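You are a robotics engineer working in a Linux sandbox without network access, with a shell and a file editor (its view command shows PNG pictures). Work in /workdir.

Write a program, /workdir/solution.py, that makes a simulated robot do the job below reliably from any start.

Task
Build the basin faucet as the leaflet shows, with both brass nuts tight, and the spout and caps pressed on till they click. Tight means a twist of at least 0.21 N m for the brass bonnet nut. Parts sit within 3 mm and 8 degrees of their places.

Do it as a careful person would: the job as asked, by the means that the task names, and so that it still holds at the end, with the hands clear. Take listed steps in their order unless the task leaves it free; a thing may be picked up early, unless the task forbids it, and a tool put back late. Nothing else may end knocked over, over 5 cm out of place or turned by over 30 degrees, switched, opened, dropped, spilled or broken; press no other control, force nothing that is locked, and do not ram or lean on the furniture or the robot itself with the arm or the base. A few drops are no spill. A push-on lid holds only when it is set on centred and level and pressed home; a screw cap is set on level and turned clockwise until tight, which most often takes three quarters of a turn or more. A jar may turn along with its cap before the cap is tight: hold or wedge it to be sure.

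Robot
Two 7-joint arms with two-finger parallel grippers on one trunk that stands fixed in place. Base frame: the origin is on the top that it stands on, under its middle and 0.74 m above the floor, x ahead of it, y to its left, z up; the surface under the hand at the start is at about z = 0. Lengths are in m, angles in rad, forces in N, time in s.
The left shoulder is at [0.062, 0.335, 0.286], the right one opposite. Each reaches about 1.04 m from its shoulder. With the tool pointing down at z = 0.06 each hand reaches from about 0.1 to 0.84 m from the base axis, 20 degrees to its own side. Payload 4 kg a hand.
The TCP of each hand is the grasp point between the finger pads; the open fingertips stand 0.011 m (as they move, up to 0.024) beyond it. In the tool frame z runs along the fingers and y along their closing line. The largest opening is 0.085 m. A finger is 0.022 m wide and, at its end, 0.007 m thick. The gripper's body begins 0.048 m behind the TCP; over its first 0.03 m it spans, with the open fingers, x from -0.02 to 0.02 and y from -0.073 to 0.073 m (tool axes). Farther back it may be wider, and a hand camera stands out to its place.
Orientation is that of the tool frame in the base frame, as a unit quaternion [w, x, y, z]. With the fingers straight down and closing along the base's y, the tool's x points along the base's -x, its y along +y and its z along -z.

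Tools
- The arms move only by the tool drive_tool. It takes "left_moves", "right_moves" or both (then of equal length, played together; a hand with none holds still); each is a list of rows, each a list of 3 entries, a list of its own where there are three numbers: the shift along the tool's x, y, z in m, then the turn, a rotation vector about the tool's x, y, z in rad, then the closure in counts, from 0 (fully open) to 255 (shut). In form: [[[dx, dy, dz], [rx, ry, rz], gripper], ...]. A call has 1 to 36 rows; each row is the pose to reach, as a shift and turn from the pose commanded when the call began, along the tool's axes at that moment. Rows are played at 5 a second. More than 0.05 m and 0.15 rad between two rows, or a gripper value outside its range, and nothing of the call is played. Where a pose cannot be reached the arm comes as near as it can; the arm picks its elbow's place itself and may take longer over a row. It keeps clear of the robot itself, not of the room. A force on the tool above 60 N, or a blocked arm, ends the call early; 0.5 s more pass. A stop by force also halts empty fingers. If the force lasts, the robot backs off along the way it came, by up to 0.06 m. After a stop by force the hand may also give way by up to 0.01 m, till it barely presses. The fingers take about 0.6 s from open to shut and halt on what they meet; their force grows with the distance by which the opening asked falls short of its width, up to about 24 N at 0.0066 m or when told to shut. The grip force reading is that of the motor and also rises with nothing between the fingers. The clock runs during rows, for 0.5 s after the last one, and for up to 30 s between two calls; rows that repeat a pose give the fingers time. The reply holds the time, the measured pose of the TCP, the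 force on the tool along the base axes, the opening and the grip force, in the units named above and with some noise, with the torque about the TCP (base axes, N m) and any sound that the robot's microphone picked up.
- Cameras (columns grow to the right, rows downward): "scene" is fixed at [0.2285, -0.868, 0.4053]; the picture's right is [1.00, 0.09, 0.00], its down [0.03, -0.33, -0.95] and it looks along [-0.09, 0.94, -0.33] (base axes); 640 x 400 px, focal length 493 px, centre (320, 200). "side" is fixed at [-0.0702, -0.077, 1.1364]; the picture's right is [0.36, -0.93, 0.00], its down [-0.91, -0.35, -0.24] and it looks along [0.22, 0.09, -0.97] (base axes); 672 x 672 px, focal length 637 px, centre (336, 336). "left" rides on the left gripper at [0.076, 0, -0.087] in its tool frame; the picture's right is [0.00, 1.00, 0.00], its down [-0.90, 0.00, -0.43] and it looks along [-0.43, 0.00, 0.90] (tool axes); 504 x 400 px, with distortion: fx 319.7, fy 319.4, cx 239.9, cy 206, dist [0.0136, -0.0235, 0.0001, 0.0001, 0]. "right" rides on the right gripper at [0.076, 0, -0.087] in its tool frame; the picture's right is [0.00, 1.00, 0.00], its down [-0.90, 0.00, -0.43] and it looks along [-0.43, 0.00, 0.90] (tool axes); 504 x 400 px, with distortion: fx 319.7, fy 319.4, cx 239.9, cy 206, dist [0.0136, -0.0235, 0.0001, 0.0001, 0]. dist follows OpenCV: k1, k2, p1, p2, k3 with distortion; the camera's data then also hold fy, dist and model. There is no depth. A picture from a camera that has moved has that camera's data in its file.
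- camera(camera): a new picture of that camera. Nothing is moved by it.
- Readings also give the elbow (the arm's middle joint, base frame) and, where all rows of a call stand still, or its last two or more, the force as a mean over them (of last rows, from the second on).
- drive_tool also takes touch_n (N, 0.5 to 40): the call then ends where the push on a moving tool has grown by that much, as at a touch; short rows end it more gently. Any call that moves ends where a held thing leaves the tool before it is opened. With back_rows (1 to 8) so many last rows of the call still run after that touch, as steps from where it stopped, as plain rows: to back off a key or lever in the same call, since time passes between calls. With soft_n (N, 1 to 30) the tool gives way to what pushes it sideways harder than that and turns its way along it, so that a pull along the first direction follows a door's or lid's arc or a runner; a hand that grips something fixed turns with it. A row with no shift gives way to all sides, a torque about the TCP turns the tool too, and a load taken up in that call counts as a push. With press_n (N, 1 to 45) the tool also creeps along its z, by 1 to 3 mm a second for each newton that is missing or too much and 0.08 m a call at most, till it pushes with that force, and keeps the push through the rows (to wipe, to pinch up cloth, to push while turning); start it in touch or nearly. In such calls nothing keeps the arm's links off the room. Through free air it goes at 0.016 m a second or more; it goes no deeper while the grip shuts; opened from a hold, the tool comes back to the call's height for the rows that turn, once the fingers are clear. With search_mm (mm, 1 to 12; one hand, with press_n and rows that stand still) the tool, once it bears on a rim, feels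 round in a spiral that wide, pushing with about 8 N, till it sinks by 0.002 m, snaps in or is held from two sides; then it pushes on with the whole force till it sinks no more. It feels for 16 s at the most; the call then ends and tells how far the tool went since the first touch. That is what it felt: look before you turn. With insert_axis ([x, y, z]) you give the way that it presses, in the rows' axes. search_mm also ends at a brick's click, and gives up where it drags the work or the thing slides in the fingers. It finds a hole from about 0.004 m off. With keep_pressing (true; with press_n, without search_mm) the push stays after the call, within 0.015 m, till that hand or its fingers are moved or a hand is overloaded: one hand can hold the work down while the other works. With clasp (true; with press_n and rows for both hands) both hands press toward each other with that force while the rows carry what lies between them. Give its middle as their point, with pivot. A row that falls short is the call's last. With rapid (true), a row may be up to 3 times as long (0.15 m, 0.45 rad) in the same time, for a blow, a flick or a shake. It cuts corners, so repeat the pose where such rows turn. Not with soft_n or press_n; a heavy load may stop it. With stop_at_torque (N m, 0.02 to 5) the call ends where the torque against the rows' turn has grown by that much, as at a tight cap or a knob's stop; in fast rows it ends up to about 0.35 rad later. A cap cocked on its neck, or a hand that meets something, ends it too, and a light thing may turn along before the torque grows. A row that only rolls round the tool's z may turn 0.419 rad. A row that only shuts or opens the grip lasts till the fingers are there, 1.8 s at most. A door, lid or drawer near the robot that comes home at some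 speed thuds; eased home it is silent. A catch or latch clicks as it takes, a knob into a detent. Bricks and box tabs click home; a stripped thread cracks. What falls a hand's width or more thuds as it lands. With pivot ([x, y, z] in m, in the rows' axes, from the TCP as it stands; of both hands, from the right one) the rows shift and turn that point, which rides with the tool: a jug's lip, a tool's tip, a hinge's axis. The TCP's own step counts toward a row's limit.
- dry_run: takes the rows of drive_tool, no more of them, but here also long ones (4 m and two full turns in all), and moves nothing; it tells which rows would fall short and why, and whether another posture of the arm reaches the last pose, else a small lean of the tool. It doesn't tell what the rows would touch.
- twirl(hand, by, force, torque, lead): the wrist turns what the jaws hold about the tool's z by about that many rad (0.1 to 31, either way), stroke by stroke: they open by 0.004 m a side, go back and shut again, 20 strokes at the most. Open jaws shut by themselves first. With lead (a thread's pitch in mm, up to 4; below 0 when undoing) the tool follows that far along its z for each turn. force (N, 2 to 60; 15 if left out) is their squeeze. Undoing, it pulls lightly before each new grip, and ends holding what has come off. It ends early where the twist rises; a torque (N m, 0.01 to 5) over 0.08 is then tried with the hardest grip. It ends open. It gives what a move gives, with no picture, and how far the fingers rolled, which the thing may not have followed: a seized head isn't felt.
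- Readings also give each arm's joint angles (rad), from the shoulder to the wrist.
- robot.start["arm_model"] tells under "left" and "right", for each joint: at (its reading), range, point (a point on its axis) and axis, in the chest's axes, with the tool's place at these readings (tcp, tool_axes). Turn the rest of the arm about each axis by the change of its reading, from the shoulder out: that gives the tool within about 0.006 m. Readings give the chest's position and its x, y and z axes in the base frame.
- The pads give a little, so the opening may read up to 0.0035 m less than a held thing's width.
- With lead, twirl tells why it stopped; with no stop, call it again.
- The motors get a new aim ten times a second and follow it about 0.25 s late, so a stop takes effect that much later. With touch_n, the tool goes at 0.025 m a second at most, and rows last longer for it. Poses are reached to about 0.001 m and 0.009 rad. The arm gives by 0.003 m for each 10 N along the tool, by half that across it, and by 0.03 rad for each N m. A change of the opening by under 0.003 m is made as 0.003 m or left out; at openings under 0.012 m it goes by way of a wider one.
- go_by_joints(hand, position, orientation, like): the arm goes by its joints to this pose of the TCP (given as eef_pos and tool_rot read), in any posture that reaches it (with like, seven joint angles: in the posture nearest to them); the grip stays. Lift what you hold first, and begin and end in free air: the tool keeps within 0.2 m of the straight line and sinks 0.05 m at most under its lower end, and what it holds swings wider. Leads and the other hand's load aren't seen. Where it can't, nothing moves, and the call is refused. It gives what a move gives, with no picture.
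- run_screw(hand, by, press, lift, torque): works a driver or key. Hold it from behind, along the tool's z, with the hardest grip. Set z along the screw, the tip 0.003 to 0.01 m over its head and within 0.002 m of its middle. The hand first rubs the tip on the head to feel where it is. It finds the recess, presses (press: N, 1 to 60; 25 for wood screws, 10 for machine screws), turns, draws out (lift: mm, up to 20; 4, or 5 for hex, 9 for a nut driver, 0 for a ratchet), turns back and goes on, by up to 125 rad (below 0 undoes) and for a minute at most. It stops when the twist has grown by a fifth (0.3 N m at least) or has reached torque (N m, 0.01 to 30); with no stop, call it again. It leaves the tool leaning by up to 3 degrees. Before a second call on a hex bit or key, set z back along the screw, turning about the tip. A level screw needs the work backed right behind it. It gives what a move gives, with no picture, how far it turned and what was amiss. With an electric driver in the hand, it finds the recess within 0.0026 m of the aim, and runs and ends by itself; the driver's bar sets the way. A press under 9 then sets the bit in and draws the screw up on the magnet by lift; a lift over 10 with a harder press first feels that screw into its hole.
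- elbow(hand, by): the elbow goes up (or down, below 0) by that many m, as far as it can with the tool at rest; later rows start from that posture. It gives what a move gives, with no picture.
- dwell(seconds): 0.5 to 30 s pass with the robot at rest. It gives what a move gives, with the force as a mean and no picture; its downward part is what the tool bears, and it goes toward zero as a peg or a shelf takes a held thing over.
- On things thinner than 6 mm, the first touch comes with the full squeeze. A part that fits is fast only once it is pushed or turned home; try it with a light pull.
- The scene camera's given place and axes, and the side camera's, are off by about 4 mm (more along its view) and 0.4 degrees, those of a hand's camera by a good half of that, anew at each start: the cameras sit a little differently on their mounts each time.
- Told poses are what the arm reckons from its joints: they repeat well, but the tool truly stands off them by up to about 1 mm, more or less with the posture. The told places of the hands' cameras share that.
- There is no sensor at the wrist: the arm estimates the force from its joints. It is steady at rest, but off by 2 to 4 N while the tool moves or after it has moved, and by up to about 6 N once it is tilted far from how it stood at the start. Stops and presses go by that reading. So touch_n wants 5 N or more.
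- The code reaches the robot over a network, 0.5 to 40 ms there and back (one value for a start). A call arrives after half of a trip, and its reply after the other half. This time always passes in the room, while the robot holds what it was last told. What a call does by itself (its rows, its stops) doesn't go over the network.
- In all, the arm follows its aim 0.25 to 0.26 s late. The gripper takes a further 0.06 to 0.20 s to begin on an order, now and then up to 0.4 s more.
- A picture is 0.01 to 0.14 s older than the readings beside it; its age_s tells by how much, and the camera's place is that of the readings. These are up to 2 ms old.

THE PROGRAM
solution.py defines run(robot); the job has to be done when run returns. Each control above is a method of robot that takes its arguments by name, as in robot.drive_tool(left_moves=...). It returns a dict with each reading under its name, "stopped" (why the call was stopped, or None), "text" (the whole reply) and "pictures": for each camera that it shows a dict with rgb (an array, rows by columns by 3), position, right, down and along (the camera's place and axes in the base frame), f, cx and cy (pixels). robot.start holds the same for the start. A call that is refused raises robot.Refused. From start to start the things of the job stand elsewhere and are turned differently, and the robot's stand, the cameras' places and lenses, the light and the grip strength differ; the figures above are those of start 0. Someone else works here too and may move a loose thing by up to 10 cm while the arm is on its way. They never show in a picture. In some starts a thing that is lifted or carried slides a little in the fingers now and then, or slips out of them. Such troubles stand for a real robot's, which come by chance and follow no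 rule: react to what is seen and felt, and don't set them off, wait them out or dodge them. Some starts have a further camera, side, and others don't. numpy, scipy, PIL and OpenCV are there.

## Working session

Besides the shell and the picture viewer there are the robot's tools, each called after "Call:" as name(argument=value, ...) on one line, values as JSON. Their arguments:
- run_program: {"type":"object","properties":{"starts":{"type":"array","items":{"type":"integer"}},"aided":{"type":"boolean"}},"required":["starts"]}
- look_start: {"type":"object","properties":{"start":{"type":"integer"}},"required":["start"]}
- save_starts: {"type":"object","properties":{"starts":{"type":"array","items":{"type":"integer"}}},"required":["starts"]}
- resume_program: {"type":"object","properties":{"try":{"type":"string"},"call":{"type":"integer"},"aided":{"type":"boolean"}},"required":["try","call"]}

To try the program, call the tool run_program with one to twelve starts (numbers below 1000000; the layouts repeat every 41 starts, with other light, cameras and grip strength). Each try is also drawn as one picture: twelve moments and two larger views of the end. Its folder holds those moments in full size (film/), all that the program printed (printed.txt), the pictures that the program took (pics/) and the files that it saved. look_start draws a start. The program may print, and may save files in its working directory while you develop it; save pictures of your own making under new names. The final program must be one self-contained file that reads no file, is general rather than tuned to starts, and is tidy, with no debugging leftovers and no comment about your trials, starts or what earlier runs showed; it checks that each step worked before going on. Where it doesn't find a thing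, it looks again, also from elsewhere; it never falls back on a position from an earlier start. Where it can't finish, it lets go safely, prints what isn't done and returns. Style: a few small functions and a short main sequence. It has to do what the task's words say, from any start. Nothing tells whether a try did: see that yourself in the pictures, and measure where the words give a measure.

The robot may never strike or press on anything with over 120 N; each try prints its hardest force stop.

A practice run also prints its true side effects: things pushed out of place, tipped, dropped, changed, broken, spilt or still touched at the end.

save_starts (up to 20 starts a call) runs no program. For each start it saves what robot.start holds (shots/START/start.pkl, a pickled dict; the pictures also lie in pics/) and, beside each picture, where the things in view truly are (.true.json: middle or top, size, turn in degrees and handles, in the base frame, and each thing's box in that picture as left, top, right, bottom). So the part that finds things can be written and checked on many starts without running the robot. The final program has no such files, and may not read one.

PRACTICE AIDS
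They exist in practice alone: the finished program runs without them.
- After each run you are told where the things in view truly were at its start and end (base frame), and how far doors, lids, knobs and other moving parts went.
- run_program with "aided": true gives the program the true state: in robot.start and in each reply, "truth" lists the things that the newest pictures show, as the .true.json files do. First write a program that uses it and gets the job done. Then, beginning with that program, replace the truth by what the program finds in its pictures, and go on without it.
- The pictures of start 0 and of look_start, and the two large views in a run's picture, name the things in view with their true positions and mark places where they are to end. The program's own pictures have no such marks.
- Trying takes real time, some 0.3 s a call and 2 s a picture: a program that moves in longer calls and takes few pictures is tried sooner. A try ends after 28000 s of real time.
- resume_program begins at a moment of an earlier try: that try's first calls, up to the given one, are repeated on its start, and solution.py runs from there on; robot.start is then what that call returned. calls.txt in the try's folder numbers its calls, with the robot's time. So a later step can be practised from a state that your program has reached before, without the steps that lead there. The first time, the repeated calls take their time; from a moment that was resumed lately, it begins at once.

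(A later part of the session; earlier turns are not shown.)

```bash
cd /workdir; cat src/a_geometry.py src/b_things.py src/c_arm.py
```

```text
"""Builds the basin faucet as its leaflet shows.

The hand cameras find the faucet body and its parts by matching solid models to edges and
colours. Each part is looked at before the grasp, in the fingers, and in its place.
"""
import contextlib
import copy
import functools
import itertools
from dataclasses import dataclass, replace

import cv2
import numpy as np
from scipy.optimize import linear_sum_assignment
from scipy.spatial.distance import cdist
from scipy.spatial.transform import Rotation

MM = 0.001
X, Y, Z = np.eye(3)


class Trouble(Exception):
    """A step did not work."""


class Slipped(Trouble):
    """A part has left the fingers."""


# ---------------------------------------------------------------- poses (4 x 4 matrices)

def pose(place=(0, 0, 0), turn=(0, 0, 0)):
    T = np.eye(4)
    T[:3, :3] = cv2.Rodrigues(np.asarray(turn, float))[0]
    T[:3, 3] = place
    return T


def poses(places, turns):
    T = np.tile(np.eye(4), (len(places), 1, 1))
    T[:, :3, :3], T[:, :3, 3] = Rotation.from_rotvec(turns).as_matrix(), places
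    return T


def pose_of_axes(place, *axes):
    T = pose(place)
    T[:3, :3] = Rotation.from_matrix(np.column_stack(axes)).as_matrix()
    return T


def inverse(T):
    return np.linalg.inv(T)


def carry(T, points):
    return points @ T[:3, :3].T + T[:3, 3]


def shifted(T, by):
    return pose(by) @ T


def nudged(T, change, about=None):
    """T shifted by change[:3] and turned by change[3:] about a point or its own origin, in outer axes."""
    about = T[:3, 3] if about is None else about
    return pose(about + change[:3], change[3:]) @ shifted(T, -about)


def turn_of(T):
    return Rotation.from_matrix(T[:3, :3]).as_rotvec()


def unit(v):
    return v / np.maximum(np.linalg.norm(v, axis=-1, keepdims=True), 1e-12)


def bearing(v):
    return np.arctan2(v[1], v[0])


def angle_between(a, b):
    return np.arccos(np.clip(unit(a) @ unit(b), -1, 1))


def tilt_of(T):
    """Degrees between the z axis of a pose and the upright."""
    return np.degrees(angle_between(T[:3, 2], Z))


def wrapped(angle, period=2 * np.pi):
    return (angle + period / 2) % period - period / 2


def apart(a, b):
    """Level distance between two poses."""
    return np.linalg.norm(a[:2, 3] - b[:2, 3])


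def alike(a, b, distance, angle):
    return np.linalg.norm((a - b)[:3, 3]) < distance and np.linalg.norm(turn_of(inverse(a) @ b)) < angle


# ---------------------------------------------------------------- solid models (given in mm)

def line_points(a, b, step):
    n = int(np.clip(np.linalg.norm(b - a) / step, 1, 40))
    return a + (b - a) * ((np.arange(n) + 0.5) / n)[:, None], np.tile(unit(b - a), (n, 1))


def ring_points(radius, height, step):
    a = np.linspace(0, 2 * np.pi, int(np.clip(2 * np.pi * radius / step, 8, 64)), endpoint=False)
    return (np.column_stack([radius * np.cos(a), radius * np.sin(a), np.full_like(a, height)]),
            np.column_stack([-np.sin(a), np.cos(a), 0 * a]))


class Turned:
    """A solid of revolution with (radius, height) corners from its foot up, and a bore with a radius or corners."""

    def __init__(self, paint, corners, bore=0.0, place=(0, 0, 0), turn=(0, 0, 0)):
        self.paint, self.corners = paint, np.array(corners) * MM
        self.bore = np.array(bore if np.ndim(bore) else [(bore, corners[0][1]), (bore, corners[-1][1])]) * MM
        self.frame = pose(np.array(place) * MM, turn)

    def holds(self, p, slack):
        r, z, (radii, heights) = np.hypot(p[..., 0], p[..., 1]), p[..., 2], self.corners.T
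        bore = np.interp(z, *self.bore.T[::-1])
        return ((z > heights[0] - slack) & (z < heights[-1] + slack)
                & (r < np.interp(z, heights, radii) + slack) & (r >= bore - slack * (bore > 0)))

    def edges(self, eye, step):
        lines = [ring_points(r, z, step) for r, z in (*self.corners, *self.bore) if r]
        for (r0, z0), (r1, z1) in zip(self.corners, self.corners[1:]):
            grazing = (r0 + (eye[2] - z0) * (r1 - r0) / (z1 - z0)) / (np.hypot(*eye[:2]) + 1e-9)
            if abs(grazing) < 1 and z1 - z0 > step:
                for a in bearing(eye) + np.array([-1, 1]) * np.arccos(grazing):
                    out = np.array([np.cos(a), np.sin(a), 0])
                    lines.append(line_points(r0 * out + z0 * Z, r1 * out + z1 * Z, step))
        return lines

    def skin(self, step):
        path = np.vstack([self.bore[0], self.corners, self.bore[-1]])
        for a, b in zip(path, path[1:]):
            for (r, z), (dr, dz) in zip(*line_points(a, b, step)):
                points, ways = ring_points(r, z, step)
                yield points, np.cross(ways, Z) * dz - Z * dr


class Block:
    """A box of the given length and width, between two heights."""

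    def __init__(self, paint, length, width, foot, top, place=(0, 0)):
        self.paint = paint
        self.half = np.array([length, width, top - foot]) * MM / 2
        self.frame = pose(np.array([*place, (foot + top) / 2]) * MM)
        self.vertices = np.array(list(itertools.product((-1, 1), repeat=3))) * self.half

    def holds(self, p, slack):
        return (np.abs(p) < self.half + slack).all(axis=-1)

    def edges(self, eye, step):
        return [line_points(a, b, step) for a, b in itertools.combinations(self.vertices, 2) if (a != b).sum() == 1]

    def skin(self, step):
        grids = [line_points(np.array([-h]), np.array([h]), step)[0][:, 0] for h in self.half]
        for k, sign in itertools.product(range(3), (-1, 1)):
            face = np.meshgrid(*grids[:k], sign * self.half[k], *grids[k + 1:])
            yield np.stack(face, axis=-1).reshape(-1, 3), np.tile(sign * np.eye(3)[k], (face[0].size, 1))


def placed(shape, T):
    solids = [copy.copy(s) for s in shape]
    for s in solids:
        s.frame = T @ s.frame
    return solids


def inside(shape, points, slack=0.0):
    return np.any([s.holds(carry(inverse(s.frame), points), slack) for s in shape], axis=0)


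def in_sight(shape, points, eye):
    along = np.geomspace(0.7 * MM, 0.12, 26)[:, None, None]
    return ~inside(shape, points + along * unit(eye - points), -0.15 * MM).any(axis=0)


def edges_of(shape, eye, step):
    """Points on the edges of a shape as seen from eye, and the edges' directions there."""
    lines = [(carry(s.frame, points), ways @ s.frame[:3, :3].T)
             for s in shape for points, ways in s.edges(carry(inverse(s.frame), eye), step)]
    return map(np.vstack, zip(*lines))


def hull_of(shape):
    """Points on the edges of a shape, which span it."""
    return next(edges_of(shape, 9 * Z, 2 * MM))


def middle_of(shape):
    points = hull_of(shape)
    return (points.min(axis=0) + points.max(axis=0)) / 2


def skin_of(shape, step):
    """Points all over a shape, with their normals and paints."""
    patches = [(carry(s.frame, points), normals @ s.frame[:3, :3].T, [s.paint] * len(points))
               for s in shape for points, normals in s.skin(step)]
    return map(np.concatenate, zip(*patches))


# ---------------------------------------------------------------- the things (in mm)

HOT, COLD, POST, TUBE = (0, -80), (0, 80), (0, 0), (-39.2, 0)  # on the body, whose x points to the front
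DOTS = [Turned(paint, [(6.95, 30.5), (6.95, 30.6)], 0, (-37, y, 0)) for paint, y in (("red", -80), ("blue", 80))]
VALVES = [Turned("brass", [(12.7, 30), (12.7, 56.5)], 10.5, (*spot, 0)) for spot in (HOT, COLD)]
BODY = [Block("black", 106.5, 259.2, 0, 17.55, (-8.5, 0)), Block("chrome", 80.4, 222.1, 17.55, 29.15, (-9.45, 0)),
        *(Block("chrome", 22.55, 21.7, 0, 2.9, (-7.8, y)) for y in (-140.5, 140.5)),
        Turned("brass", [(8.3, 30), (8.3, 67.9)]), Turned("chrome", [(6, 30), (6, 52)], 4.4, (*TUBE, 0)),
        *VALVES, *DOTS]
SIDEWAYS = [(0, np.pi / 2, 0), (0, -np.pi / 2, 0), (np.pi / 2, 0, 0), (-np.pi / 2, 0, 0)]
ROUND, SQUARE, DIAGONAL = range(0, 360, 15), range(0, 360, 90), range(45, 360, 90)


@dataclass(frozen=True)
class Hold:
    """How the pads pinch a part about a point on the axis of one of its solids."""
    width: float
    height: float  # of that point along the axis
    depth: float  # of the fingertips past that point
    spins: range = ROUND  # degrees about the axis
    squeeze: float = 4.5  # by which the fingers are told to shut past the width
    solid: int = 0
    spare: float = 11  # by which they are opened past it
    aside: float = 0  # of the pads' middle from that point
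    endwise: bool = False  # whether they shut along the axis
    grazing: int = 0  # points of the fingers that may lie within the rough outlines of other things

    def pinch(self, kind, T):
        """The pose of the pinched point on a part at T; the pads shut across its z."""
        return T @ kind.shape[self.solid].frame @ pose(self.height * MM * Z, self.endwise * np.pi / 2 * X)

    @property
    def wide_open(self):
        return (self.width + self.spare) * MM


@dataclass(eq=False)
class Kind:
    """A kind of thing: how it looks and rests, how it is held, and how it goes onto the body."""
    name: str
    shape: list
    tilts: tuple = (0,)  # degrees at which it can rest, first as it is laid out
    yaws: range = range(1)  # degrees at which it looks different when it stands
    holds: tuple = ()  # the first is for fitting it, and the last is the least sure
    entry: float = 0  # height of its foot where it begins to go in,
    release: float = 0  # where it is let go,
    home: float = 0  # and where it ends
    short: float = 6  # by which it may seem to stop short of where it is let go
    slant: int = 24  # most degrees between its axis and the fingers as it goes in

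    def awkward_holds(self):
        """Holds for a tight spot: with the edges of the pads, and from end to end."""
        length = hull_of(self.shape)[:, 2].max() / MM
        ends = [Hold(length, length / 2, 4, range(0, 360, 180), endwise=True)] if length < 50 else []
        return ends + [replace(hold, aside=8, spare=6, grazing=8) for hold in (*self.holds, *ends)]


def cartridge(paint):
    shape = [Turned(paint, [(9.6, 0), (9.6, 18)]), Turned("brass", [(12.3, 18), (12.3, 21.5)]),
             Turned(paint, [(7.8, 21.5), (7.8, 32)]), Block("brass", 7.9, 7.9, 32, 54),
             Turned("brass", [(2.9, 54), (2.9, 62)])]
    return Kind(paint + " cartridge", shape, (0, 103), holds=(Hold(7.9, 44, 8, SQUARE, 8), Hold(19.2, 3, 6)),
                entry=56, release=38, home=38, short=2, slant=8)


def cap(paint):
    shape = [Turned("chrome", [(10.45, 0), (10.45, 9.8)]), Turned(paint, [(10.45, 9.8), (8.6, 13)])]
    return Kind(paint + " cap", shape, (0, 90, 180), holds=(Hold(20.9, 9, 7),), entry=100, release=92, home=92)


CARTRIDGES, CAPS = [cartridge("red"), cartridge("blue")], [cap("red"), cap("blue")]
SEAT = Kind("seat", [Turned("black", [(9.5, 0), (9.5, 8)], 3.7)], (0, 90),
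            holds=(Hold(19, 8, 4.2),), entry=56.9, release=53.4, home=30, short=0.85, slant=0)
NUT = Kind("nut", [Turned("brass", [(16.45, 0), (16.45, 16.4), (15, 18)],
                          [(13.7, 0), (13.7, 15), (8.4, 15.1), (8.4, 18)])],
           (0, 90, 180), holds=(Hold(32.9, 13, 10),), entry=100, release=50, home=46, short=2)
COVER = Kind("cover", [Turned("chrome", [(22.8, 0), (22.8, 9.1), (20.9, 12.3), (20.9, 33.3), (13.85, 42)], 8.75)],
             (0, 94.5, 180), holds=(Hold(41.8, 29, 14), Hold(45.6, 5, 10)), entry=100, release=30, home=30)
BUSHING = Kind("bushing", [Turned("white", [(13, 0), (13, 10)], 9)], (0, 90),
               holds=(Hold(26, 7, 5),), entry=69, release=30, home=30)
COLLAR = Kind("collar", [Turned("chrome", [(22, 0), (22, 9), (16.1, 14)], 9.1)], (0, 90, 180),
              holds=(Hold(44, 7, 5),), entry=69, release=30, home=30, short=3)
SPOUT = Kind("spout", [Turned("chrome", [(15, 0), (14.9, 80), (12.4, 84)]),
                       Turned("chrome", [(9, 13), (9, 101)], 0, (0, 0, 64.8), (0, 1.471, 0)),
                       Turned("chrome", [(11.35, 49.9), (11.35, 60.8), (9, 60.9), (9, 73)], 0, (104.2, 0, 0))],
             (90, -90), holds=(Hold(30, 64, 10, range(1), 8), Hold(30, 34, 10, ROUND, 8), Hold(30, 40, 7, ROUND, 8),
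                               Hold(18, 34, 6, ROUND, 8, 1), Hold(18, 58, 6, ROUND, 8, 1)),
             entry=69, release=48, home=44, slant=16)
HANDLE = Kind("handle", [Turned("chrome", [(9.9, 0), (9.9, 20)], 5),
                         *(Turned(paint, corners, 0, (0, 0, 12), turn) for turn in SIDEWAYS for paint, corners in (
                             ("chrome", [(3.1, 9.9), (3.1, 20)]),
                             ("white", [(3.6, 20), (5.2, 22), (5.2, 27.5), (3.6, 29.5)])))],
              (0, 180), ROUND[:6], (Hold(30.5, 12, 9, DIAGONAL), Hold(59, 14, 8, SQUARE)),
              entry=100, release=72, home=72, slant=16)
KNOB = Kind("knob", [Turned("chrome", [(4, 96.4), (7.05, 99.6), (7.05, 110.7), (4.85, 113)])],
            holds=(Hold(14.1, 109.5, 8, range(0, 360, 180), spare=21),))  # above the spout's top
ROD = Kind("rod", [Turned("chrome", [(2.45, 0), (2.45, 96.4)]), *KNOB.shape], (87.5,),
           holds=(Hold(14.1, 105, 8, ROUND, 8, spare=21), Hold(4.9, 70, 4, ROUND, 8)),
           entry=52.5, release=30, home=30, slant=48)
RACK = Kind("rack", [Block("brass", 181, 44, 0, 16, (60, 0)), Turned("brass", [(7.5, 16), (7.5, 29.5)]),
                     *(Turned("black", [(10.5, 16), (10.5, 16.3)], 0, (x, 0, 0)) for x in (60, 120))],
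            yaws=range(0, 360, 10))
STAND = Kind("stand", [Block("brass", 140, 51, 0, 8.7), Block("brass", 16, 16, 8.7, 71, (-21, 0)),
                       Turned("brass", [(7.2, 8.7), (7.2, 30.6)], 0, (48, 0, 0))], yaws=ROUND)
IN_RACK = pose(5 * MM * Z)  # where the rod stands
STEPS = [*((kind, valve) for kinds in ([SEAT] * 2, CARTRIDGES, [NUT] * 2, [COVER] * 2)
           for kind, valve in zip(kinds, (HOT, COLD))),
         (BUSHING, POST), (COLLAR, POST), (SPOUT, POST), (HANDLE, HOT), (HANDLE, COLD),
         *zip(CAPS, (HOT, COLD)), (ROD, TUBE)]


@dataclass(eq=False)
class Part:
    kind: Kind
    pose: np.ndarray
    mark: float = 0  # how well it fits the pictures
    fast: bool = True  # False while it still has to be screwed tight, pressed home or stood upright

    @property
    def solids(self):
        return placed(self.kind.shape, self.pose)


def grounded(kind, T):
    """T raised or lowered till the thing touches the table."""
    return shifted(T, -hull_of(placed(kind.shape, T))[:, 2].min() * Z)


def settled(kind, T):
    """The pose in which a thing comes to rest that is let go at T."""
    tipping = min(np.abs(kind.tilts) - tilt_of(T), key=abs)
    turn = np.radians(tipping) * unit(np.cross(Z, T[:3, 2]))
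    return grounded(kind, nudged(T, np.array([0, 0, 0, *turn]), middle_of(placed(kind.shape, T))))


POLE = [Turned("", [(50, 0), (50, 150)]), Turned("", [(25, 150), (25, 1200)], 0, (-20, -10, 0))]
FULL_OPENING = 0.0852
HAND = [Block("", 42, 90, -80, -48), Turned("", [(46, -290), (46, -80)]), Block("", 40, 40, -107, -67, (76, 0)),
        Block("", 50, 100, -165, -115, (55, 0)), Block("", 25, 40, -105, -70, (-58, 0))]


def fingertip(opening):
    """How far the fingertips stand beyond the TCP."""
    return np.interp(opening / MM, [11.2, 25.2, 45.2, 65.2, 85.2], [24.45, 24.05, 21.95, 17.8, 11]) * MM


def fingers(opening):
    w, tip = opening / MM / 2, fingertip(opening) / MM
    return [Block("", length, outer - inner, foot, top, (0, side * (inner + outer) / 2))
            for side in (-1, 1) for length, inner, outer, foot, top in (
                (22, w, w + 7, tip - 37.5, tip), (15, w + 7, w + 10, tip - 45, tip - 8),
                (15, w + 10, w + 14, tip - 45, tip - 24), (27, w + 2, w + 28, tip - 70, tip - 43),
                (27, w + 10, 58 + w / 2.8, -66, tip - 58))]


def pad_marks(opening):
    """The light face and the far edge of each pad, which a hand's camera always sees."""
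    w, tip = opening / MM / 2, fingertip(opening) / MM
    return [mark for side in (-1, 1) for mark in (
        Block("chrome", 0.01, 5.06, tip - 37.9, tip - 4.1, (10.95, side * (w + 4.02))),
        Block("black", 0.01, 0.01, tip - 34, tip - 6, (-11, side * w)))]


# ---------------------------------------------------------------- arms

class Arm:
    """One arm with its gripper and its camera."""

    def __init__(self, robot, side):
        self.robot, self.side, self.closure, self.clicked, self.stopped = robot, side, 0, False, ""
        self.load = None  # the part in the fingers, with its pose in the tool frame
        self.up = -Z  # the way up along the pads, in the tool frame, when the load was last measured
        self.hold = None  # how the fingers go for a part, till they let go
        start, model = robot.start, robot.start["arm_model"][side]
        chest = pose_of_axes(start["chest position"], *start["chest axes"])
        self.at, self.limits = np.array(model["at"]), np.array(model["range"])
        self.pivots = carry(chest, np.array(model["point"]))
        self.axes = unit(np.array(model["axis"])) @ chest[:3, :3].T
        self.tool_at = chest @ pose_of_axes(model["tcp"], *model["tool_axes"])
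        self.upright, joints = self.chain(np.zeros(7))
        self.shoulder = np.array([*joints[0, :2], joints[1, 2]])
        self.lengths = np.diff([*joints[1::2, 2], self.upright[2, 3]])
        self.signs = np.array([np.sign((turn_of(self.chain(step)[0] @ inverse(self.upright))).sum())
                               for step in 0.1 * np.eye(7)])
        self.mirror = np.array([1, np.sign(self.shoulder[1]), 1])
        self.rest = self.chain(np.array([-0.15 * self.mirror[1], -0.1, 0, 0.7, 0, 1.1, 0]) * self.signs)[0]
        self.foot = [Turned("", [(50, 0), (50, 350)], 0, self.shoulder * (1, 1, 0) / MM)]
        self.column = [Turned("", [(50, -120), (100, -70), (100, 500)], 0, self.shoulder / MM)]  # for hands to shun
        self.read(start)
        self.aim = self.tool  # the pose last commanded
        self.mount = inverse(self.tool) @ camera_pose(start["pictures"][side])
        self.table_tint = np.array([-0.14, -0.19, 4.9], np.float32)

    def read(self, reply):
        w, x, y, z = reply[self.side + "_tool_rot"]
        self.tool = pose(reply[self.side + "_eef_pos"], Rotation.from_quat([x, y, z, w]).as_rotvec())
        self.angles = np.array(reply[self.side + "_joint angles"])
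        self.opening = reply[self.side + "_opening"]

    def call(self, control, aim, **arguments):
        """Calls a control that is to take the hand to aim; tells whether something stopped it."""
        reply = control(**arguments)
        self.read(reply)
        self.stopped = stopped = reply["stopped"] or ""
        self.aim = aim if alike(self.tool, aim, 1.3 * MM, 0.02) and not stopped else self.tool
        self.clicked |= "heard: snap" in reply["text"]
        if self.load and self.opening / MM < max(self.hold.width - self.hold.squeeze, 1.5) + 1:
            self.lose_load()
        return stopped and "left the tool" not in stopped

    def lose_load(self):
        load, self.load = self.load, None
        raise Slipped(f"the fingers don't hold the {load.kind.name}")

    def expect(self, tool, distance=3.5 * MM):
        if not alike(self.tool, tool, distance, 0.05):
            raise Trouble(f"the {self.side} hand stopped short")

    def chain(self, angles):
        """The tool's pose and the places of the joints."""
        T, joints = np.eye(4), []
        for pivot, axis, angle in zip(self.pivots, self.axes, angles - self.at):
            joints.append(carry(T, pivot))
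            T = T @ pose(pivot, axis * angle) @ pose(-pivot)
        return T @ self.tool_at, np.array(joints)

    def posture(self, tool):
        """Joint angles within their ranges that give this pose, or None."""
        angles = self.solve(tool)
        return angles if angles is not None and self.leeway(angles) > 0.04 else None

    def posture_near(self, tool):
        """The joint angles after a short straight move to this pose, or None."""
        before, after = self.solve(self.aim), self.solve(tool)
        if before is not None and after is not None:
            angles = self.angles + wrapped(after - before)
            return angles if self.leeway(angles) > 0 else None

    def solve(self, tool):
        """Joint angles with the elbow on top that give this pose, or None."""
        upper, lower, hand = self.lengths
        wrist = tool[:3, 3] - hand * tool[:3, 2] - self.shoulder
        aside = self.upright[1, 3] - self.shoulder[1]
        out = np.sqrt(max(wrist[:2] @ wrist[:2] - aside ** 2, 1e-6))
        cosine = (out ** 2 + wrist[2] ** 2 - upper ** 2 - lower ** 2) / (2 * upper * lower)
        if abs(cosine) > 0.98:
            return None
        heading, bend = bearing(wrist) - np.arctan2(aside, out), np.arccos(cosine)
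        lean = np.arctan2(out, wrist[2]) - np.arctan2(lower * np.sin(bend), upper + lower * np.cos(bend))
        R = (inverse(pose(turn=heading * Z) @ pose(turn=(lean + bend) * Y)) @ tool)[:3, :3] @ self.upright[:3, :3].T
        roll, pitch, spin = bearing(R[:, 2]), np.arccos(np.clip(R[2, 2], -1, 1)), np.arctan2(R[2, 1], -R[2, 0])
        if abs(roll) > 2:
            roll, pitch, spin = roll + np.pi, -pitch, spin + np.pi
        return wrapped(np.array([heading, lean, 0, bend, roll, pitch, spin])) * self.signs

    def leeway(self, angles):
        return np.minimum(angles - self.limits[:, 0], self.limits[:, 1] - angles).min()

    def swing(self, tool, angles):
        """Goes to a pose by the joints, in halves where that way is much bowed, and straight where it is refused."""
        half = (self.angles + angles) / 2
        halfway = self.chain(half)[0]
        if np.linalg.norm((halfway - (self.tool + tool) / 2)[:3, 3]) < 0.14:
            x, y, z, w = Rotation.from_matrix(tool[:3, :3]).as_quat()
            with contextlib.suppress(self.robot.Refused):
                self.call(self.robot.go_by_joints, tool, hand=self.side, position=tool[:3, 3].tolist(),
                          orientation=[w, x, y, z], like=angles.tolist())
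                return self.expect(tool, 12 * MM)
        if abs(angles - half).max() < 0.15:
            return self.reach(tool)
        self.swing(halfway, half)
        self.swing(tool, angles)

    def move(self, tool, step=0.03, rows=1, **options):
        """Goes straight toward a pose, by so many m a row."""
        change = inverse(self.aim) @ tool
        shift, turn = change[:3, 3], turn_of(change)
        count = min(int(max(np.linalg.norm(shift) / step, np.linalg.norm(turn) / 0.12)) + rows, 36)
        moves = [[(shift * k).tolist(), (turn * k).tolist(), self.closure] for k in np.arange(1, count + 1) / count]
        return self.call(self.robot.drive_tool, tool, **{self.side + "_moves": moves}, **options)

    def stay(self, rows, **options):
        return self.move(self.aim, rows=rows, **options)

    def reach(self, tool, **options):
        """Goes straight to a pose, and makes sure that it got there."""
        for _ in range(2):
            if alike(self.aim, tool, 0.05 * MM, 0.001) or self.move(tool, **options):
                break
        self.expect(tool)

    def centre_load(self, goal):
        """Creeps till the held part stands right over the goal."""
        for _ in range(5):
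            if apart(self.tool @ self.load.pose, goal) > 0.2 * MM:
                self.move(shifted(self.aim, (goal - self.tool @ self.load.pose)[:3, 3] * (0.8, 0.8, 0)), rows=2)

    def pushing(self, force):
        """The options of a move that pushes straight down."""
        return {"press_n": force, "insert_axis": (-self.tool[2, :3]).tolist()}

    def set_fingers(self, opening):
        closure, self.closure = self.closure, int(np.clip(round((FULL_OPENING - opening) * 3000), 0, 255))
        if closure != self.closure:
            self.stay(1)
            self.stay(2)

    def look(self):
        self.call(self.robot.dwell, self.aim, seconds=0.5)
        return View(self.robot.camera(camera=self.side)["pictures"][self.side], self.tool, self)

    def aimed(self, eye, target, right):
        """The pose of the tool in which its camera looks from eye at target."""
        along = unit(np.subtract(target, eye))
        down = unit(np.cross(along, right))
        return pose_of_axes(eye, np.cross(down, along), down, along) @ inverse(self.mount)
```

```bash
cd /workdir; cat src/d_vision.py src/e_finding.py
```

```text
# ---------------------------------------------------------------- pictures

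PAINTS = ["table", "chrome", "mirror", "black", "white", "red", "blue", "brass"]
GROUNDS = {"table": 1, "brass": 0.8, "black": 0.7, "chrome": 0.6}  # what things are seen against; wood is like brass
BENEATH = np.mgrid[-220:221:7, -220:221:7, :1].reshape(3, -1).T * MM  # where the table's tint is taken, under a camera


def camera_pose(picture):
    return pose_of_axes(picture["position"], picture["right"], picture["down"], picture["along"])


def ramp(value, zero, one):
    return np.clip((value - zero) / (one - zero), 0, 1)


def tints(rgb):
    """Redness, blueness and lightness of each pixel."""
    r, g, b = cv2.split(np.log(cv2.GaussianBlur(rgb.astype(np.float32), (0, 0), 0.45) + 10))
    return np.dstack([r - g, b - g, (r + g + b) / 3])


def paint_shares(tint, glare):
    """How well each pixel fits each of PAINTS, from its tints measured against the table's."""
    red, blue, light = cv2.split(tint)
    table = ramp(np.hypot(red, blue), 0.1, 0.055) * ramp(light, -1.1, -0.8)
    grey = ramp(red, 0.05, 0.09) * ramp(red, 0.33, 0.25) * ramp(abs(blue - 0.07), 0.22, 0.13)
    reddish = ramp(red + 0.7 * np.minimum(blue, 0), 0.25, 0.4)
    brass = np.maximum(ramp(blue, -0.08, -0.22), ramp(red, 0.27, 0.35) * ramp(blue, 0, -0.07)) * (1 - reddish)
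    black = ramp(light, -0.4, -0.7) * ramp(np.hypot(red - 0.2, blue), 0.45, 0.3)
    return np.dstack([table, grey, np.maximum(grey, table), black, grey * ramp(light, 0, 0.2), reddish,
                      ramp(blue - red, 0.04, 0.2) * ramp(blue, 0.08, 0.16), np.maximum(brass, 0.8 * glare)])


def edge_field(rgb):
    """The cosine and sine of twice the direction of the edge at each pixel, by its strength."""
    image = cv2.GaussianBlur(rgb.astype(np.float32), (0, 0), 0.7)
    dx, dy = (cv2.Sobel(image, -1, *order, scale=1 / 8) for order in ((1, 0), (0, 1)))
    field = np.dstack([(dx * dx - dy * dy).sum(axis=2), (2 * dx * dy).sum(axis=2)])
    energy = (dx * dx + dy * dy).sum(axis=2, keepdims=True)
    return field / (energy + 0.6 * cv2.GaussianBlur(energy, (0, 0), 2.5)[..., None] + 20)


class View:
    """A picture from a hand's camera, with its paints and edges."""

    def __init__(self, picture, tool, arm):
        self.arm, self.tool, self.opening = arm, tool, arm.opening
        self.lens = np.array([[picture["f"], 0, picture["cx"]],
                              [0, picture.get("fy", picture["f"]), picture["cy"]], [0, 0, 1]])
        self.size = picture["rgb"].shape[1::-1]
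        maps = cv2.initUndistortRectifyMap(self.lens, np.array(picture.get("dist", [0] * 5), float), None,
                                           self.lens, self.size, cv2.CV_32FC1)
        self.rgb = cv2.remap(picture["rgb"], *maps, cv2.INTER_CUBIC, borderMode=cv2.BORDER_REPLICATE)
        self.clear = ~self.silhouette(placed(fingers(self.opening), tool), 5)
        self.clear[[0, 1, -2, -1]] = self.clear[:, [0, 1, -2, -1]] = False
        tint, cells = tints(self.rgb), self.cells(self.camera[:3, 3] * (1, 1, 0) + BENEATH)
        red, blue, light = tint[cells].T
        green = self.clear[cells] & (red < 0.06) & (red + blue < -0.13) & (light > 4)
        if green.sum() > 60:
            arm.table_tint = np.median(tint[cells][green], axis=0)
        self.paints = np.uint8(255 * paint_shares(tint - arm.table_tint, ramp(self.rgb[..., 0] / 255, 0.92, 0.98)))
        self.edges = edge_field(self.rgb).astype(np.float16)

    @property
    def camera(self):
        return self.tool @ self.arm.mount

    def pixels(self, points):
        p = carry(inverse(self.camera), points) @ self.lens.T
        return p[..., :2] / np.maximum(p[..., 2:], 1e-3)

    def cells(self, points):
        """Rows and columns of the points in the picture, or of its nearest border."""
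        pixels = np.rint(np.clip(self.pixels(points), 0, np.subtract(self.size, 1))).astype(int)
        return pixels[..., 1], pixels[..., 0]

    def silhouette(self, shape, grow):
        mask = np.zeros(self.size[::-1], np.uint8)
        for solid in shape:
            pixels = self.pixels(next(edges_of([solid], self.camera[:3, 3], 2 * MM)))
            cv2.fillConvexPoly(mask, cv2.convexHull(np.rint(pixels.clip(-4000, 4000)).astype(np.int32)), 1)
        return cv2.dilate(mask, np.ones((2 * grow + 1,) * 2, np.uint8)) > 0

    def edge_gaps(self, pixels, normals, reach):
        """How far the likeliest edge lies from each pixel along its normal, and its worth."""
        steps = np.arange(-reach - 1, reach + 1.1, 0.25)
        line = (pixels[:, None] + steps[:, None] * normals[:, None]).astype(np.float32)
        image = cv2.GaussianBlur(self.rgb.astype(np.float32), (0, 0), 0.6)
        profile = cv2.remap(image, line, None, cv2.INTER_CUBIC, borderMode=cv2.BORDER_REPLICATE)
        slope = np.linalg.norm(profile[:, 4:] - profile[:, :-4], axis=2)
        before, at, after, steps = slope[:, :-2], slope[:, 1:-1], slope[:, 2:], steps[3:-3]
        liking = np.sqrt(at) * np.exp(-(steps / reach) ** 2) * (at >= before) * (at >= after)
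        best = np.arange(len(pixels)), liking.argmax(axis=1)
        gaps = steps[best[1]] + 0.125 * ((before - after) / np.minimum(before - 2 * at + after, -1e-6))[best]
        return gaps, (liking[best] > 0) * at[best] ** 2 / (at[best] ** 2 + 100)


# ---------------------------------------------------------------- matching models to pictures

class Sight:
    """What should show of a shape in one view: edges, paints, and the table around it if it stands alone."""

    def __init__(self, view, shape, screens=(), held=False):
        self.view, eye = view, view.camera[:3, 3]
        pixel = np.linalg.norm(shape[0].frame[:3, 3] - eye) / view.lens[0, 0]
        self.screens = [*shape, *screens, *(placed(fingers(view.opening), view.tool) if held else [])]
        self.held = held
        points, ways = edges_of(shape, eye, max(1.5 * pixel, 1.2 * MM))
        seen = self.showing(points)
        self.rim, ways = points[seen], ways[seen]
        self.normals = unit(view.pixels(self.rim + 1e-4 * ways) - view.pixels(self.rim)) @ [[0, 1], [-1, 0]]
        step = max(1.5 * pixel, 2 * MM, np.ptp(points, axis=0).max() / 30)
        skin, normals, paints = skin_of(shape, step)
        facing = (normals * unit(eye - skin)).sum(axis=1)
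        seen = facing > 0.15
        self.share = view.clear[view.cells(skin[seen])].mean()
        seen[seen] = self.showing(skin[seen])
        mirrors_table = (2 * facing * normals[:, 2] - unit(eye - skin)[:, 2] < 0.1) & (paints == "chrome")
        self.skin, weights = skin[seen], (facing * np.where(mirrors_table, 0.2, 1))[seen]
        self.paints = [PAINTS.index(paint) for paint in np.where(mirrors_table, "mirror", paints)[seen]]
        self.weights = weights[:, None] * (paints[seen, None] == np.unique(paints))
        out = unit(np.cross(ways, eye - self.rim)) * (2 * MM + 2 * pixel)
        around = np.vstack([self.rim[::2] + out[::2], self.rim[::2] - out[::2]])
        self.grounds = np.array([GROUNDS.get(paint, 0) * (paint not in paints) for paint in PAINTS]) / 255
        self.around = around[(view.clear & ~view.silhouette(shape, 1))[view.cells(around)] & (not held and not screens)]

    def showing(self, points):
        rows, columns = self.view.cells(points)
        seen = (rows < self.view.size[1] - 2) if self.held else self.view.clear[rows, columns]
        seen[seen] = in_sight(self.screens, points[seen], self.view.camera[:3, 3])
        return seen

    def rate(self, moves):
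        """How well edges, paints and surroundings fit after each of the moves (poses)."""
        def cells(points):
            return self.view.cells(points @ moves[:, :3, :3].transpose(0, 2, 1) + moves[:, None, :3, 3])
        nx, ny = self.normals.T
        edges = self.view.edges[cells(self.rim)] * np.column_stack([nx * nx - ny * ny, 2 * nx * ny])
        areas = self.weights.sum(axis=0) + 0.5
        paints = self.view.paints[(*cells(self.skin), self.paints)] @ self.weights / 255 / areas
        paints = np.exp(np.log(paints + 0.01) @ np.sqrt(areas) / np.sqrt(areas).sum())
        around = (self.view.paints[cells(self.around)] * self.grounds).max(axis=2).sum(axis=1)
        around = (around + 0.5) / (len(self.around) + 0.5)
        return np.column_stack([edges.sum(axis=(1, 2)) / (len(self.rim) + 1), paints, around])


def adjust(sights, moves, count, reaches):
    """The amounts, each likely within 1, whose moves(amounts) lay each sight's edges on the picture's."""
    amounts = np.zeros(count)
    for reach in reaches:
        weight, pull = np.eye(count), -amounts
        for sight, now, *tries in zip(sights, *(moves(amounts + d) for d in [0, *np.eye(count) / 100])):
            if len(sight.rim):
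                pixels = sight.view.pixels(carry(now, sight.rim))
                gaps, worth = sight.view.edge_gaps(pixels, sight.normals, reach)
                slopes = 100 * np.array([((sight.view.pixels(carry(move, sight.rim)) - pixels) * sight.normals)
                                         .sum(axis=1) for move in tries])
                worth = worth / (1 + (gaps / (0.35 * reach)) ** 2) ** 2
                weight, pull = weight + slopes * worth @ slopes.T, pull + slopes * worth @ gaps
        amounts = amounts + np.linalg.solve(weight, pull)
    return amounts


def play(shift, turn=(0, 0, 0), axes=np.eye(4)):
    """Likely errors of a pose along (mm) and about (degrees) three axes, one to a row."""
    return np.diag([*np.multiply(shift, MM), *np.radians(turn)]) @ np.kron(np.eye(2), axes[:3, :3].T)


def refine(views, shape, T, slack, reaches=(2, 1.5, 1.5), about=None, **sight):
    """The pose near T at which a shape's edges fit best."""
    sights = [Sight(view, placed(shape, T), **sight) for view in views]
    amounts = adjust(sights, lambda a: [nudged(T, a @ slack, about) @ inverse(T)] * len(sights), 6, reaches)
    return nudged(T, amounts @ slack, about)


def match(views, shape, T, slack, rounds, about=None, **sight):
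    """The pose near T at which a shape fits best, found by ever closer tries, and its marks."""
    dice, about = np.random.default_rng(0), T[:3, 3] if about is None else about
    for scale in [*0.6 ** np.arange(rounds), 0]:
        changes = dice.normal(size=(160 if scale else 1, 6)) * scale @ slack
        sights = [Sight(view, placed(shape, T), **sight) for view in views]
        moves = pose(about) @ poses(changes[:, :3], changes[:, 3:]) @ pose(-about)
        marks = sum((sight.rate(moves) * sight.share for sight in sights), 0 * changes[:, :3])
        best = changes[np.argsort(-marks.sum(axis=1))[:4]].mean(axis=0)
        T, about = nudged(T, best, about), about + best[:3]
    return T, marks[0] / max(sum(sight.share for sight in sights), 0.6)


def rating(views, shape, T, **sight):
    return match(views, shape, T, np.eye(6), 0, **sight)[1]


def calibrate_on_fingers(arm, views):
    """Shifts the camera on its mount till the pads show where they are."""
    across = np.arange(-7.8, 7.9, 0.6) * MM
    shifts = np.array(list(itertools.product(across, across, np.arange(-11, 11.1) * MM)))
    moves, fit = poses(shifts, 0 * shifts), 0
    for view in {round(view.opening, 2): view for view in views}.values():
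        sight = Sight(view, placed(pad_marks(view.opening), view.tool), held=True)
        fit += np.hstack([sight.rate(view.tool @ some @ inverse(view.tool))[:, 0] for some in np.array_split(moves, 30)])
    arm.mount = inverse(moves[fit.argmax()]) @ arm.mount
    return fit.max()


def calibrate(arms, views, body):
    """Fits both cameras' mounts and the body's pose to the pads and the body in all views."""
    pads = [Sight(view, placed(pad_marks(view.opening), view.tool), held=True) for view in views]
    bodies = [Sight(view, placed(BODY, body)) for view in views]
    slack = {arm: play((2,) * 3, (0.3,) * 3) for arm in arms}
    lay = play((5, 5, 0.3), (0.02, 0.02, 1))

    def fitted(amounts):
        mounts = {arm: arm.mount @ nudged(np.eye(4), a @ slack[arm]) for arm, a in zip(arms, amounts.reshape(3, 6))}
        return mounts, nudged(body, amounts[12:] @ lay)

    def moves(amounts):
        mounts, found = fitted(amounts)
        seeming = [view.camera @ inverse(view.tool @ mounts[view.arm]) for view in views]
        return seeming + [move @ found @ inverse(body) for move in seeming]

    mounts, found = fitted(adjust(pads + bodies, moves, 18, (4, 4, 3, 3, 2, 2, 1.5, 1.5)))
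    for arm in arms:
        arm.mount = mounts[arm]
    return found


# ---------------------------------------------------------------- finding things on the table

class Plan:
    """A rectangle of the table as seen from straight above, in square cells."""

    def __init__(self, low, high, cell):
        self.low, self.cell = np.array(low[:2]), cell
        self.size = np.rint((high[:2] - self.low) / cell).astype(int)

    def cells(self, points):
        return tuple(np.rint(np.clip((points[:, :2] - self.low) / self.cell, 0, self.size - 1)).astype(int).T)

    def places(self, cells):
        return np.column_stack([self.low + self.cell * np.column_stack(cells), 0 * cells[0]])

    def widened(self, image, by):
        return cv2.dilate(image, cv2.getStructuringElement(cv2.MORPH_ELLIPSE, (2 * round(by / self.cell) + 1,) * 2))

    def drawn(self, view, image, height):
        """An image over a view, laid on the level plane at that height."""
        plane = [[0, self.cell, self.low[0]], [self.cell, 0, self.low[1]], [0, 0, height], [0, 0, 1]]
        return cv2.warpPerspective(np.uint8(image * view.clear), view.lens @ inverse(view.camera)[:3] @ plane,
                                   self.size[::-1].tolist(), flags=cv2.WARP_INVERSE_MAP | cv2.INTER_LINEAR)

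    def share(self, views, paint, height):
        """How well a paint fits at that height, as a mean of the views."""
        total = sum(self.drawn(view, view.paints[..., PAINTS.index(paint)], height) / 255 for view in views)
        return np.float32(total / (0.25 + sum(self.drawn(view, 1, height) for view in views)))


ROOM = Plan((-0.2, -0.95), (1.2, 0.95), 2 * MM)
FAINT = 0.12  # the mark under which a sighting counts for nothing


def likely_poses(views, plan, shape, lay, yaws, count):
    """Where a shape, laid so and turned by one of the yaws, fits the plan views best."""
    skin, normals, paints = skin_of(placed(shape, lay), 1.5 * MM)
    top = (normals[:, 2] > 0.5) & in_sight(placed(shape, lay), skin, 9 * Z)
    patches = {paint: skin[top & (paints == paint)] for paint in set(paints[top])}
    shares = {paint: plan.share(views, paint, patch[:, 2].mean()) for paint, patch in patches.items()}
    grounds = [worth * plan.share(views, paint, skin[top, 2].mean()) for paint, worth in GROUNDS.items() if paint not in paints]
    bulky = plan.widened(1 - plan.widened(np.uint8(grounds[0] > 0.5), 0.06), 0.065)
    half = np.full(2, plan.cell * (np.linalg.norm(skin[:, :2], axis=1).max() // plan.cell + 6))
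    window, peaks = Plan(-half, half, plan.cell), []
    for yaw in yaws:
        fit, whole = 1, np.zeros(window.size, np.float32)
        for paint, patch in patches.items():
            stencil = 0 * whole
            stencil[window.cells(carry(pose(turn=yaw * Z), patch))] = 1
            fit, whole = fit * cv2.filter2D(shares[paint], -1, stencil / stencil.sum()), np.maximum(whole, stencil)
        ring = plan.widened(whole, 12 * MM) - plan.widened(whole, 3 * MM)
        fit *= cv2.filter2D(np.max(grounds, axis=0), -1, ring / ring.sum()) ** 2 * (1 - bulky)
        cells = np.nonzero((fit >= cv2.dilate(fit, np.ones((15, 15)))) & (fit > max(0.005, fit.max() / 4)))
        peaks += [(fit, yaw, place) for fit, place in zip(fit[cells], plan.places(cells))]
    kept = []
    for _, yaw, place in sorted(peaks, key=lambda peak: -peak[0])[:200]:
        if all(np.linalg.norm(place - other) > 0.7 * half[0] or abs(wrapped(yaw - turned)) > 2 for turned, other in kept):
            kept.append((yaw, place))
    return [pose(place, yaw * Z) @ lay for yaw, place in kept[:count]]


def best_views(views, points):
    showing = [view for view in views if view.clear[view.cells(points)].mean() > 0.4]
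    return sorted(showing, key=lambda view: np.linalg.norm(view.camera[:3, 3] - points.mean(axis=0)))[:3]


def lays_of(kind, disturbed):
    """How a kind of thing may rest, with its middle over the origin, and the yaws to try for each."""
    for tilt in kind.tilts if disturbed or kind is SPOUT else kind.tilts[:1]:
        T = pose(turn=np.radians(tilt) * X)
        yield (grounded(kind, shifted(T, -middle_of(placed(kind.shape, T)))),
               np.radians(ROUND if tilt % 180 else kind.yaws))


def sighted(views, kind, T, close=False, **sight):
    """The part that a thing of this kind near T turns out to be in the views, with its mark."""
    shape, middle = kind.shape, middle_of(placed(kind.shape, T))
    views = best_views(views, hull_of(placed(shape, T)))
    lying, propped = abs(T[2, 2]) < 0.7, int(kind is SPOUT)  # the spout may lean on something
    turns = np.array([8 * propped, 8 * propped, 7 * (lying or len(kind.yaws) > 1)])
    stray = 4 if kind.holds or kind is KNOB else 10  # the holders may be partly hidden
    T = match(views, shape, T, play((stray, stray, 5 * propped), turns), 6 if turns.any() else 3, middle, **sight)[0]
    T = refine(views, shape, T, play((1, 1, propped or close and len(views) > 1), turns / 6), about=middle, **sight)
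    if kind in CARTRIDGES and not lying:
        spun = [T @ pose(turn=spin * Z) for spin in np.radians(range(-42, 43, 6))]
        T = max(spun, key=lambda T: rating(views, shape, T)[0])
    edges, paints, around = rating(views, shape, T, **sight)
    return Part(kind, T, (edges + 0.3) * paints * around ** 2)


def standing_rod(views, hole, close=False):
    """The rod as it leans against the rim of a hole, by where its knob is seen."""
    knob = sighted(views, KNOB, hole, close)
    aside = (knob.pose - hole)[:3, 3] * (1, 1, 0)
    lean = max(np.linalg.norm(aside) - 0.9 * MM, 0) / (82 * MM) * np.cross(Z, unit(aside))
    return Part(ROD, nudged(knob.pose, np.array([0, 0, 0, *lean]), middle_of(knob.solids)), knob.mark)


def knob_aside(views, home):
    """How far the knob of the rod in the tube stands off the upright, by its edges."""
    shifts = np.mgrid[-8.4:8.5:0.6, -8.4:8.5:0.6, :1].reshape(3, -1).T * MM
    shifts = shifts[np.linalg.norm(shifts, axis=1) < 8.5 * MM]
    fit = sum(Sight(view, placed(KNOB.shape, home)).rate(poses(shifts, 0 * shifts))[:, 0] for view in views)
    return shifts[fit.argmax()]


def overlap(a, b):
    """Whether much of one of two shapes lies within the other."""
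    return any(inside(one, next(skin_of(other, 6 * MM)), 4 * MM).mean() > 0.4 for one, other in ((a, b), (b, a)))


def find_parts(views, plan, kinds, known, disturbed):
    """The parts of these kinds that fit the views best, where no known shapes are; the disturbed may lie any way."""
    sightings = [sighted(views, kind, T) for kind in dict.fromkeys(kinds)
                 for lay, yaws in lays_of(kind, kind in disturbed)
                 for T in likely_poses(views, plan, kind.shape, lay, yaws, 2 * kinds.count(kind) + min(len(yaws) + 1, 6))]
    places = []
    for part in sorted(sightings, key=lambda part: -part.mark):
        if part.mark > FAINT and not any(overlap(part.solids, shape) for shape in known):
            near = [place for place in places if apart(place[0].pose, part.pose) < 0.2]
            same = next((place for place in near if overlap(part.solids, place[0].solids)), None)
            places.append([part]) if same is None else same.append(part)
    choices = [[next((part for part in place if part.kind is kind), Part(kind, None)) for place in places] for kind in kinds]
    worth = np.reshape([max(part.mark - FAINT, 0) for row in choices for part in row], (len(kinds), len(places)))
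    return [choices[i][j] for i, j in zip(*linear_sum_assignment(-worth)) if worth[i, j]]


def find_on_plate(views, kind, body, assembly):
    """The part of this kind that lies on the body's plate, if one place stands out from all others; or None."""
    shifts = np.mgrid[-40:41:2, -37:38:2, :1].reshape(3, -1).T * MM @ body[:3, :3].T
    moves, peaks = poses(shifts, 0 * shifts), []
    for (lay, yaws), y in itertools.product(lays_of(kind, True), (-74, 0, 74)):
        for yaw in yaws:
            part = Part(kind, body @ pose(np.array([-9.45, y, 29.15]) * MM, yaw * Z) @ lay)
            edges, paints, _ = np.mean([Sight(view, part.solids).rate(moves) for view in views], axis=0).T
            skin = next(skin_of(part.solids, 4 * MM))
            free = (k for k in np.argsort(-edges * paints)[:60] if not inside(assembly, skin + shifts[k], -2 * MM).any())
            peaks += [Part(kind, moves[k] @ part.pose, edges[k] * paints[k]) for k in itertools.islice(free, 1)]
    peaks.sort(key=lambda peak: -peak.mark)
    rivals = [peak for peak in peaks if peak.mark > peaks[0].mark / 1.6]
    if rivals and all(overlap(peak.solids, rivals[0].solids) for peak in rivals):
        return max((sighted(views, kind, peak.pose, screens=assembly) for peak in rivals[:4]), key=lambda part: part.mark)


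def find_body(views):
    """The body's pose, from its size, its edges and its red and blue dots."""
    blobs = cv2.erode(np.uint8(ROOM.share(views, "table", 0.01) < 0.5), np.ones((29, 29)))
    _, labels, stats, _ = cv2.connectedComponentsWithStats(blobs)
    found = []
    for label in np.flatnonzero(abs(stats[:, cv2.CC_STAT_AREA] - 5000) < 4000):
        middle, sides, degrees = cv2.minAreaRect(ROOM.places(np.nonzero(labels == label))[:, :2].astype(np.float32))
        near = best_views(views, np.array([[*middle, 0]]))
        for yaw in np.radians(degrees + 90 * (sides[0] > sides[1]) + np.array([0, 180])):
            T, marks = match(near, BODY, pose((*middle, 0), yaw * Z) @ pose(8 * MM * X), play((12, 12, 0), (0, 0, 4)), 5)
            found.append((marks[0] + match(near, DOTS, T, play((2, 2, 0)), 1)[1][1], T))
    if not any(mark > 0.6 for mark, _ in found):
        raise Trouble("the faucet's body isn't seen")
    return max(found, key=lambda fit: fit[0])[1]


def carve(views, known, back):
    """How high other things than the known may stand on each cell: up to where a view sees the table behind.

    The leaflet leans the way of back, and what lies beyond the table's edge counts as wall.
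    """
    def covered(height):
        return np.max([ROOM.drawn(view, view.paints[..., 0], height) for view in views], axis=0) < 150

    hidden = [np.uint8(view.silhouette([solid for shape in known for solid in shape], 4)) for view in views]
    explained, open_to_view = (np.max([ROOM.drawn(view, mask == wanted, 0) for view, mask in zip(views, hidden)], axis=0)
                               for wanted in (1, 0))
    ground = np.uint8(covered(3 * MM) & (explained <= open_to_view))
    leaflet = ROOM.widened(np.uint8(cv2.blur(ROOM.share(views, "chrome", 0.05), (41, 41)) > 0.5), 0.05)
    heights, standing = np.zeros(ROOM.size, np.float32), ground
    for height in np.arange(0.012, 0.3, 0.012):
        heights[standing > 0] = height
        foot = np.roll(ground, np.rint(back[:2] * height / 1.45 / ROOM.cell).astype(int), axis=(0, 1))
        standing = standing & covered(height) & (foot | ~leaflet)
    _, labels, stats, _ = cv2.connectedComponentsWithStats(cv2.erode(1 - ground, np.ones((5, 5))))
    outline = cv2.convexHull(cv2.findNonZero(np.uint8(labels == 1 + stats[1:, cv2.CC_STAT_AREA].argmax())))
    heights[ROOM.widened(cv2.fillConvexPoly(0 * ground, outline, 1), 0.02) == 0] = 2
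    behind = heights[:ROOM.cells(np.zeros((1, 3)))[0][0]]
    behind[:] = behind.clip(0, 0.1)
    return heights
```

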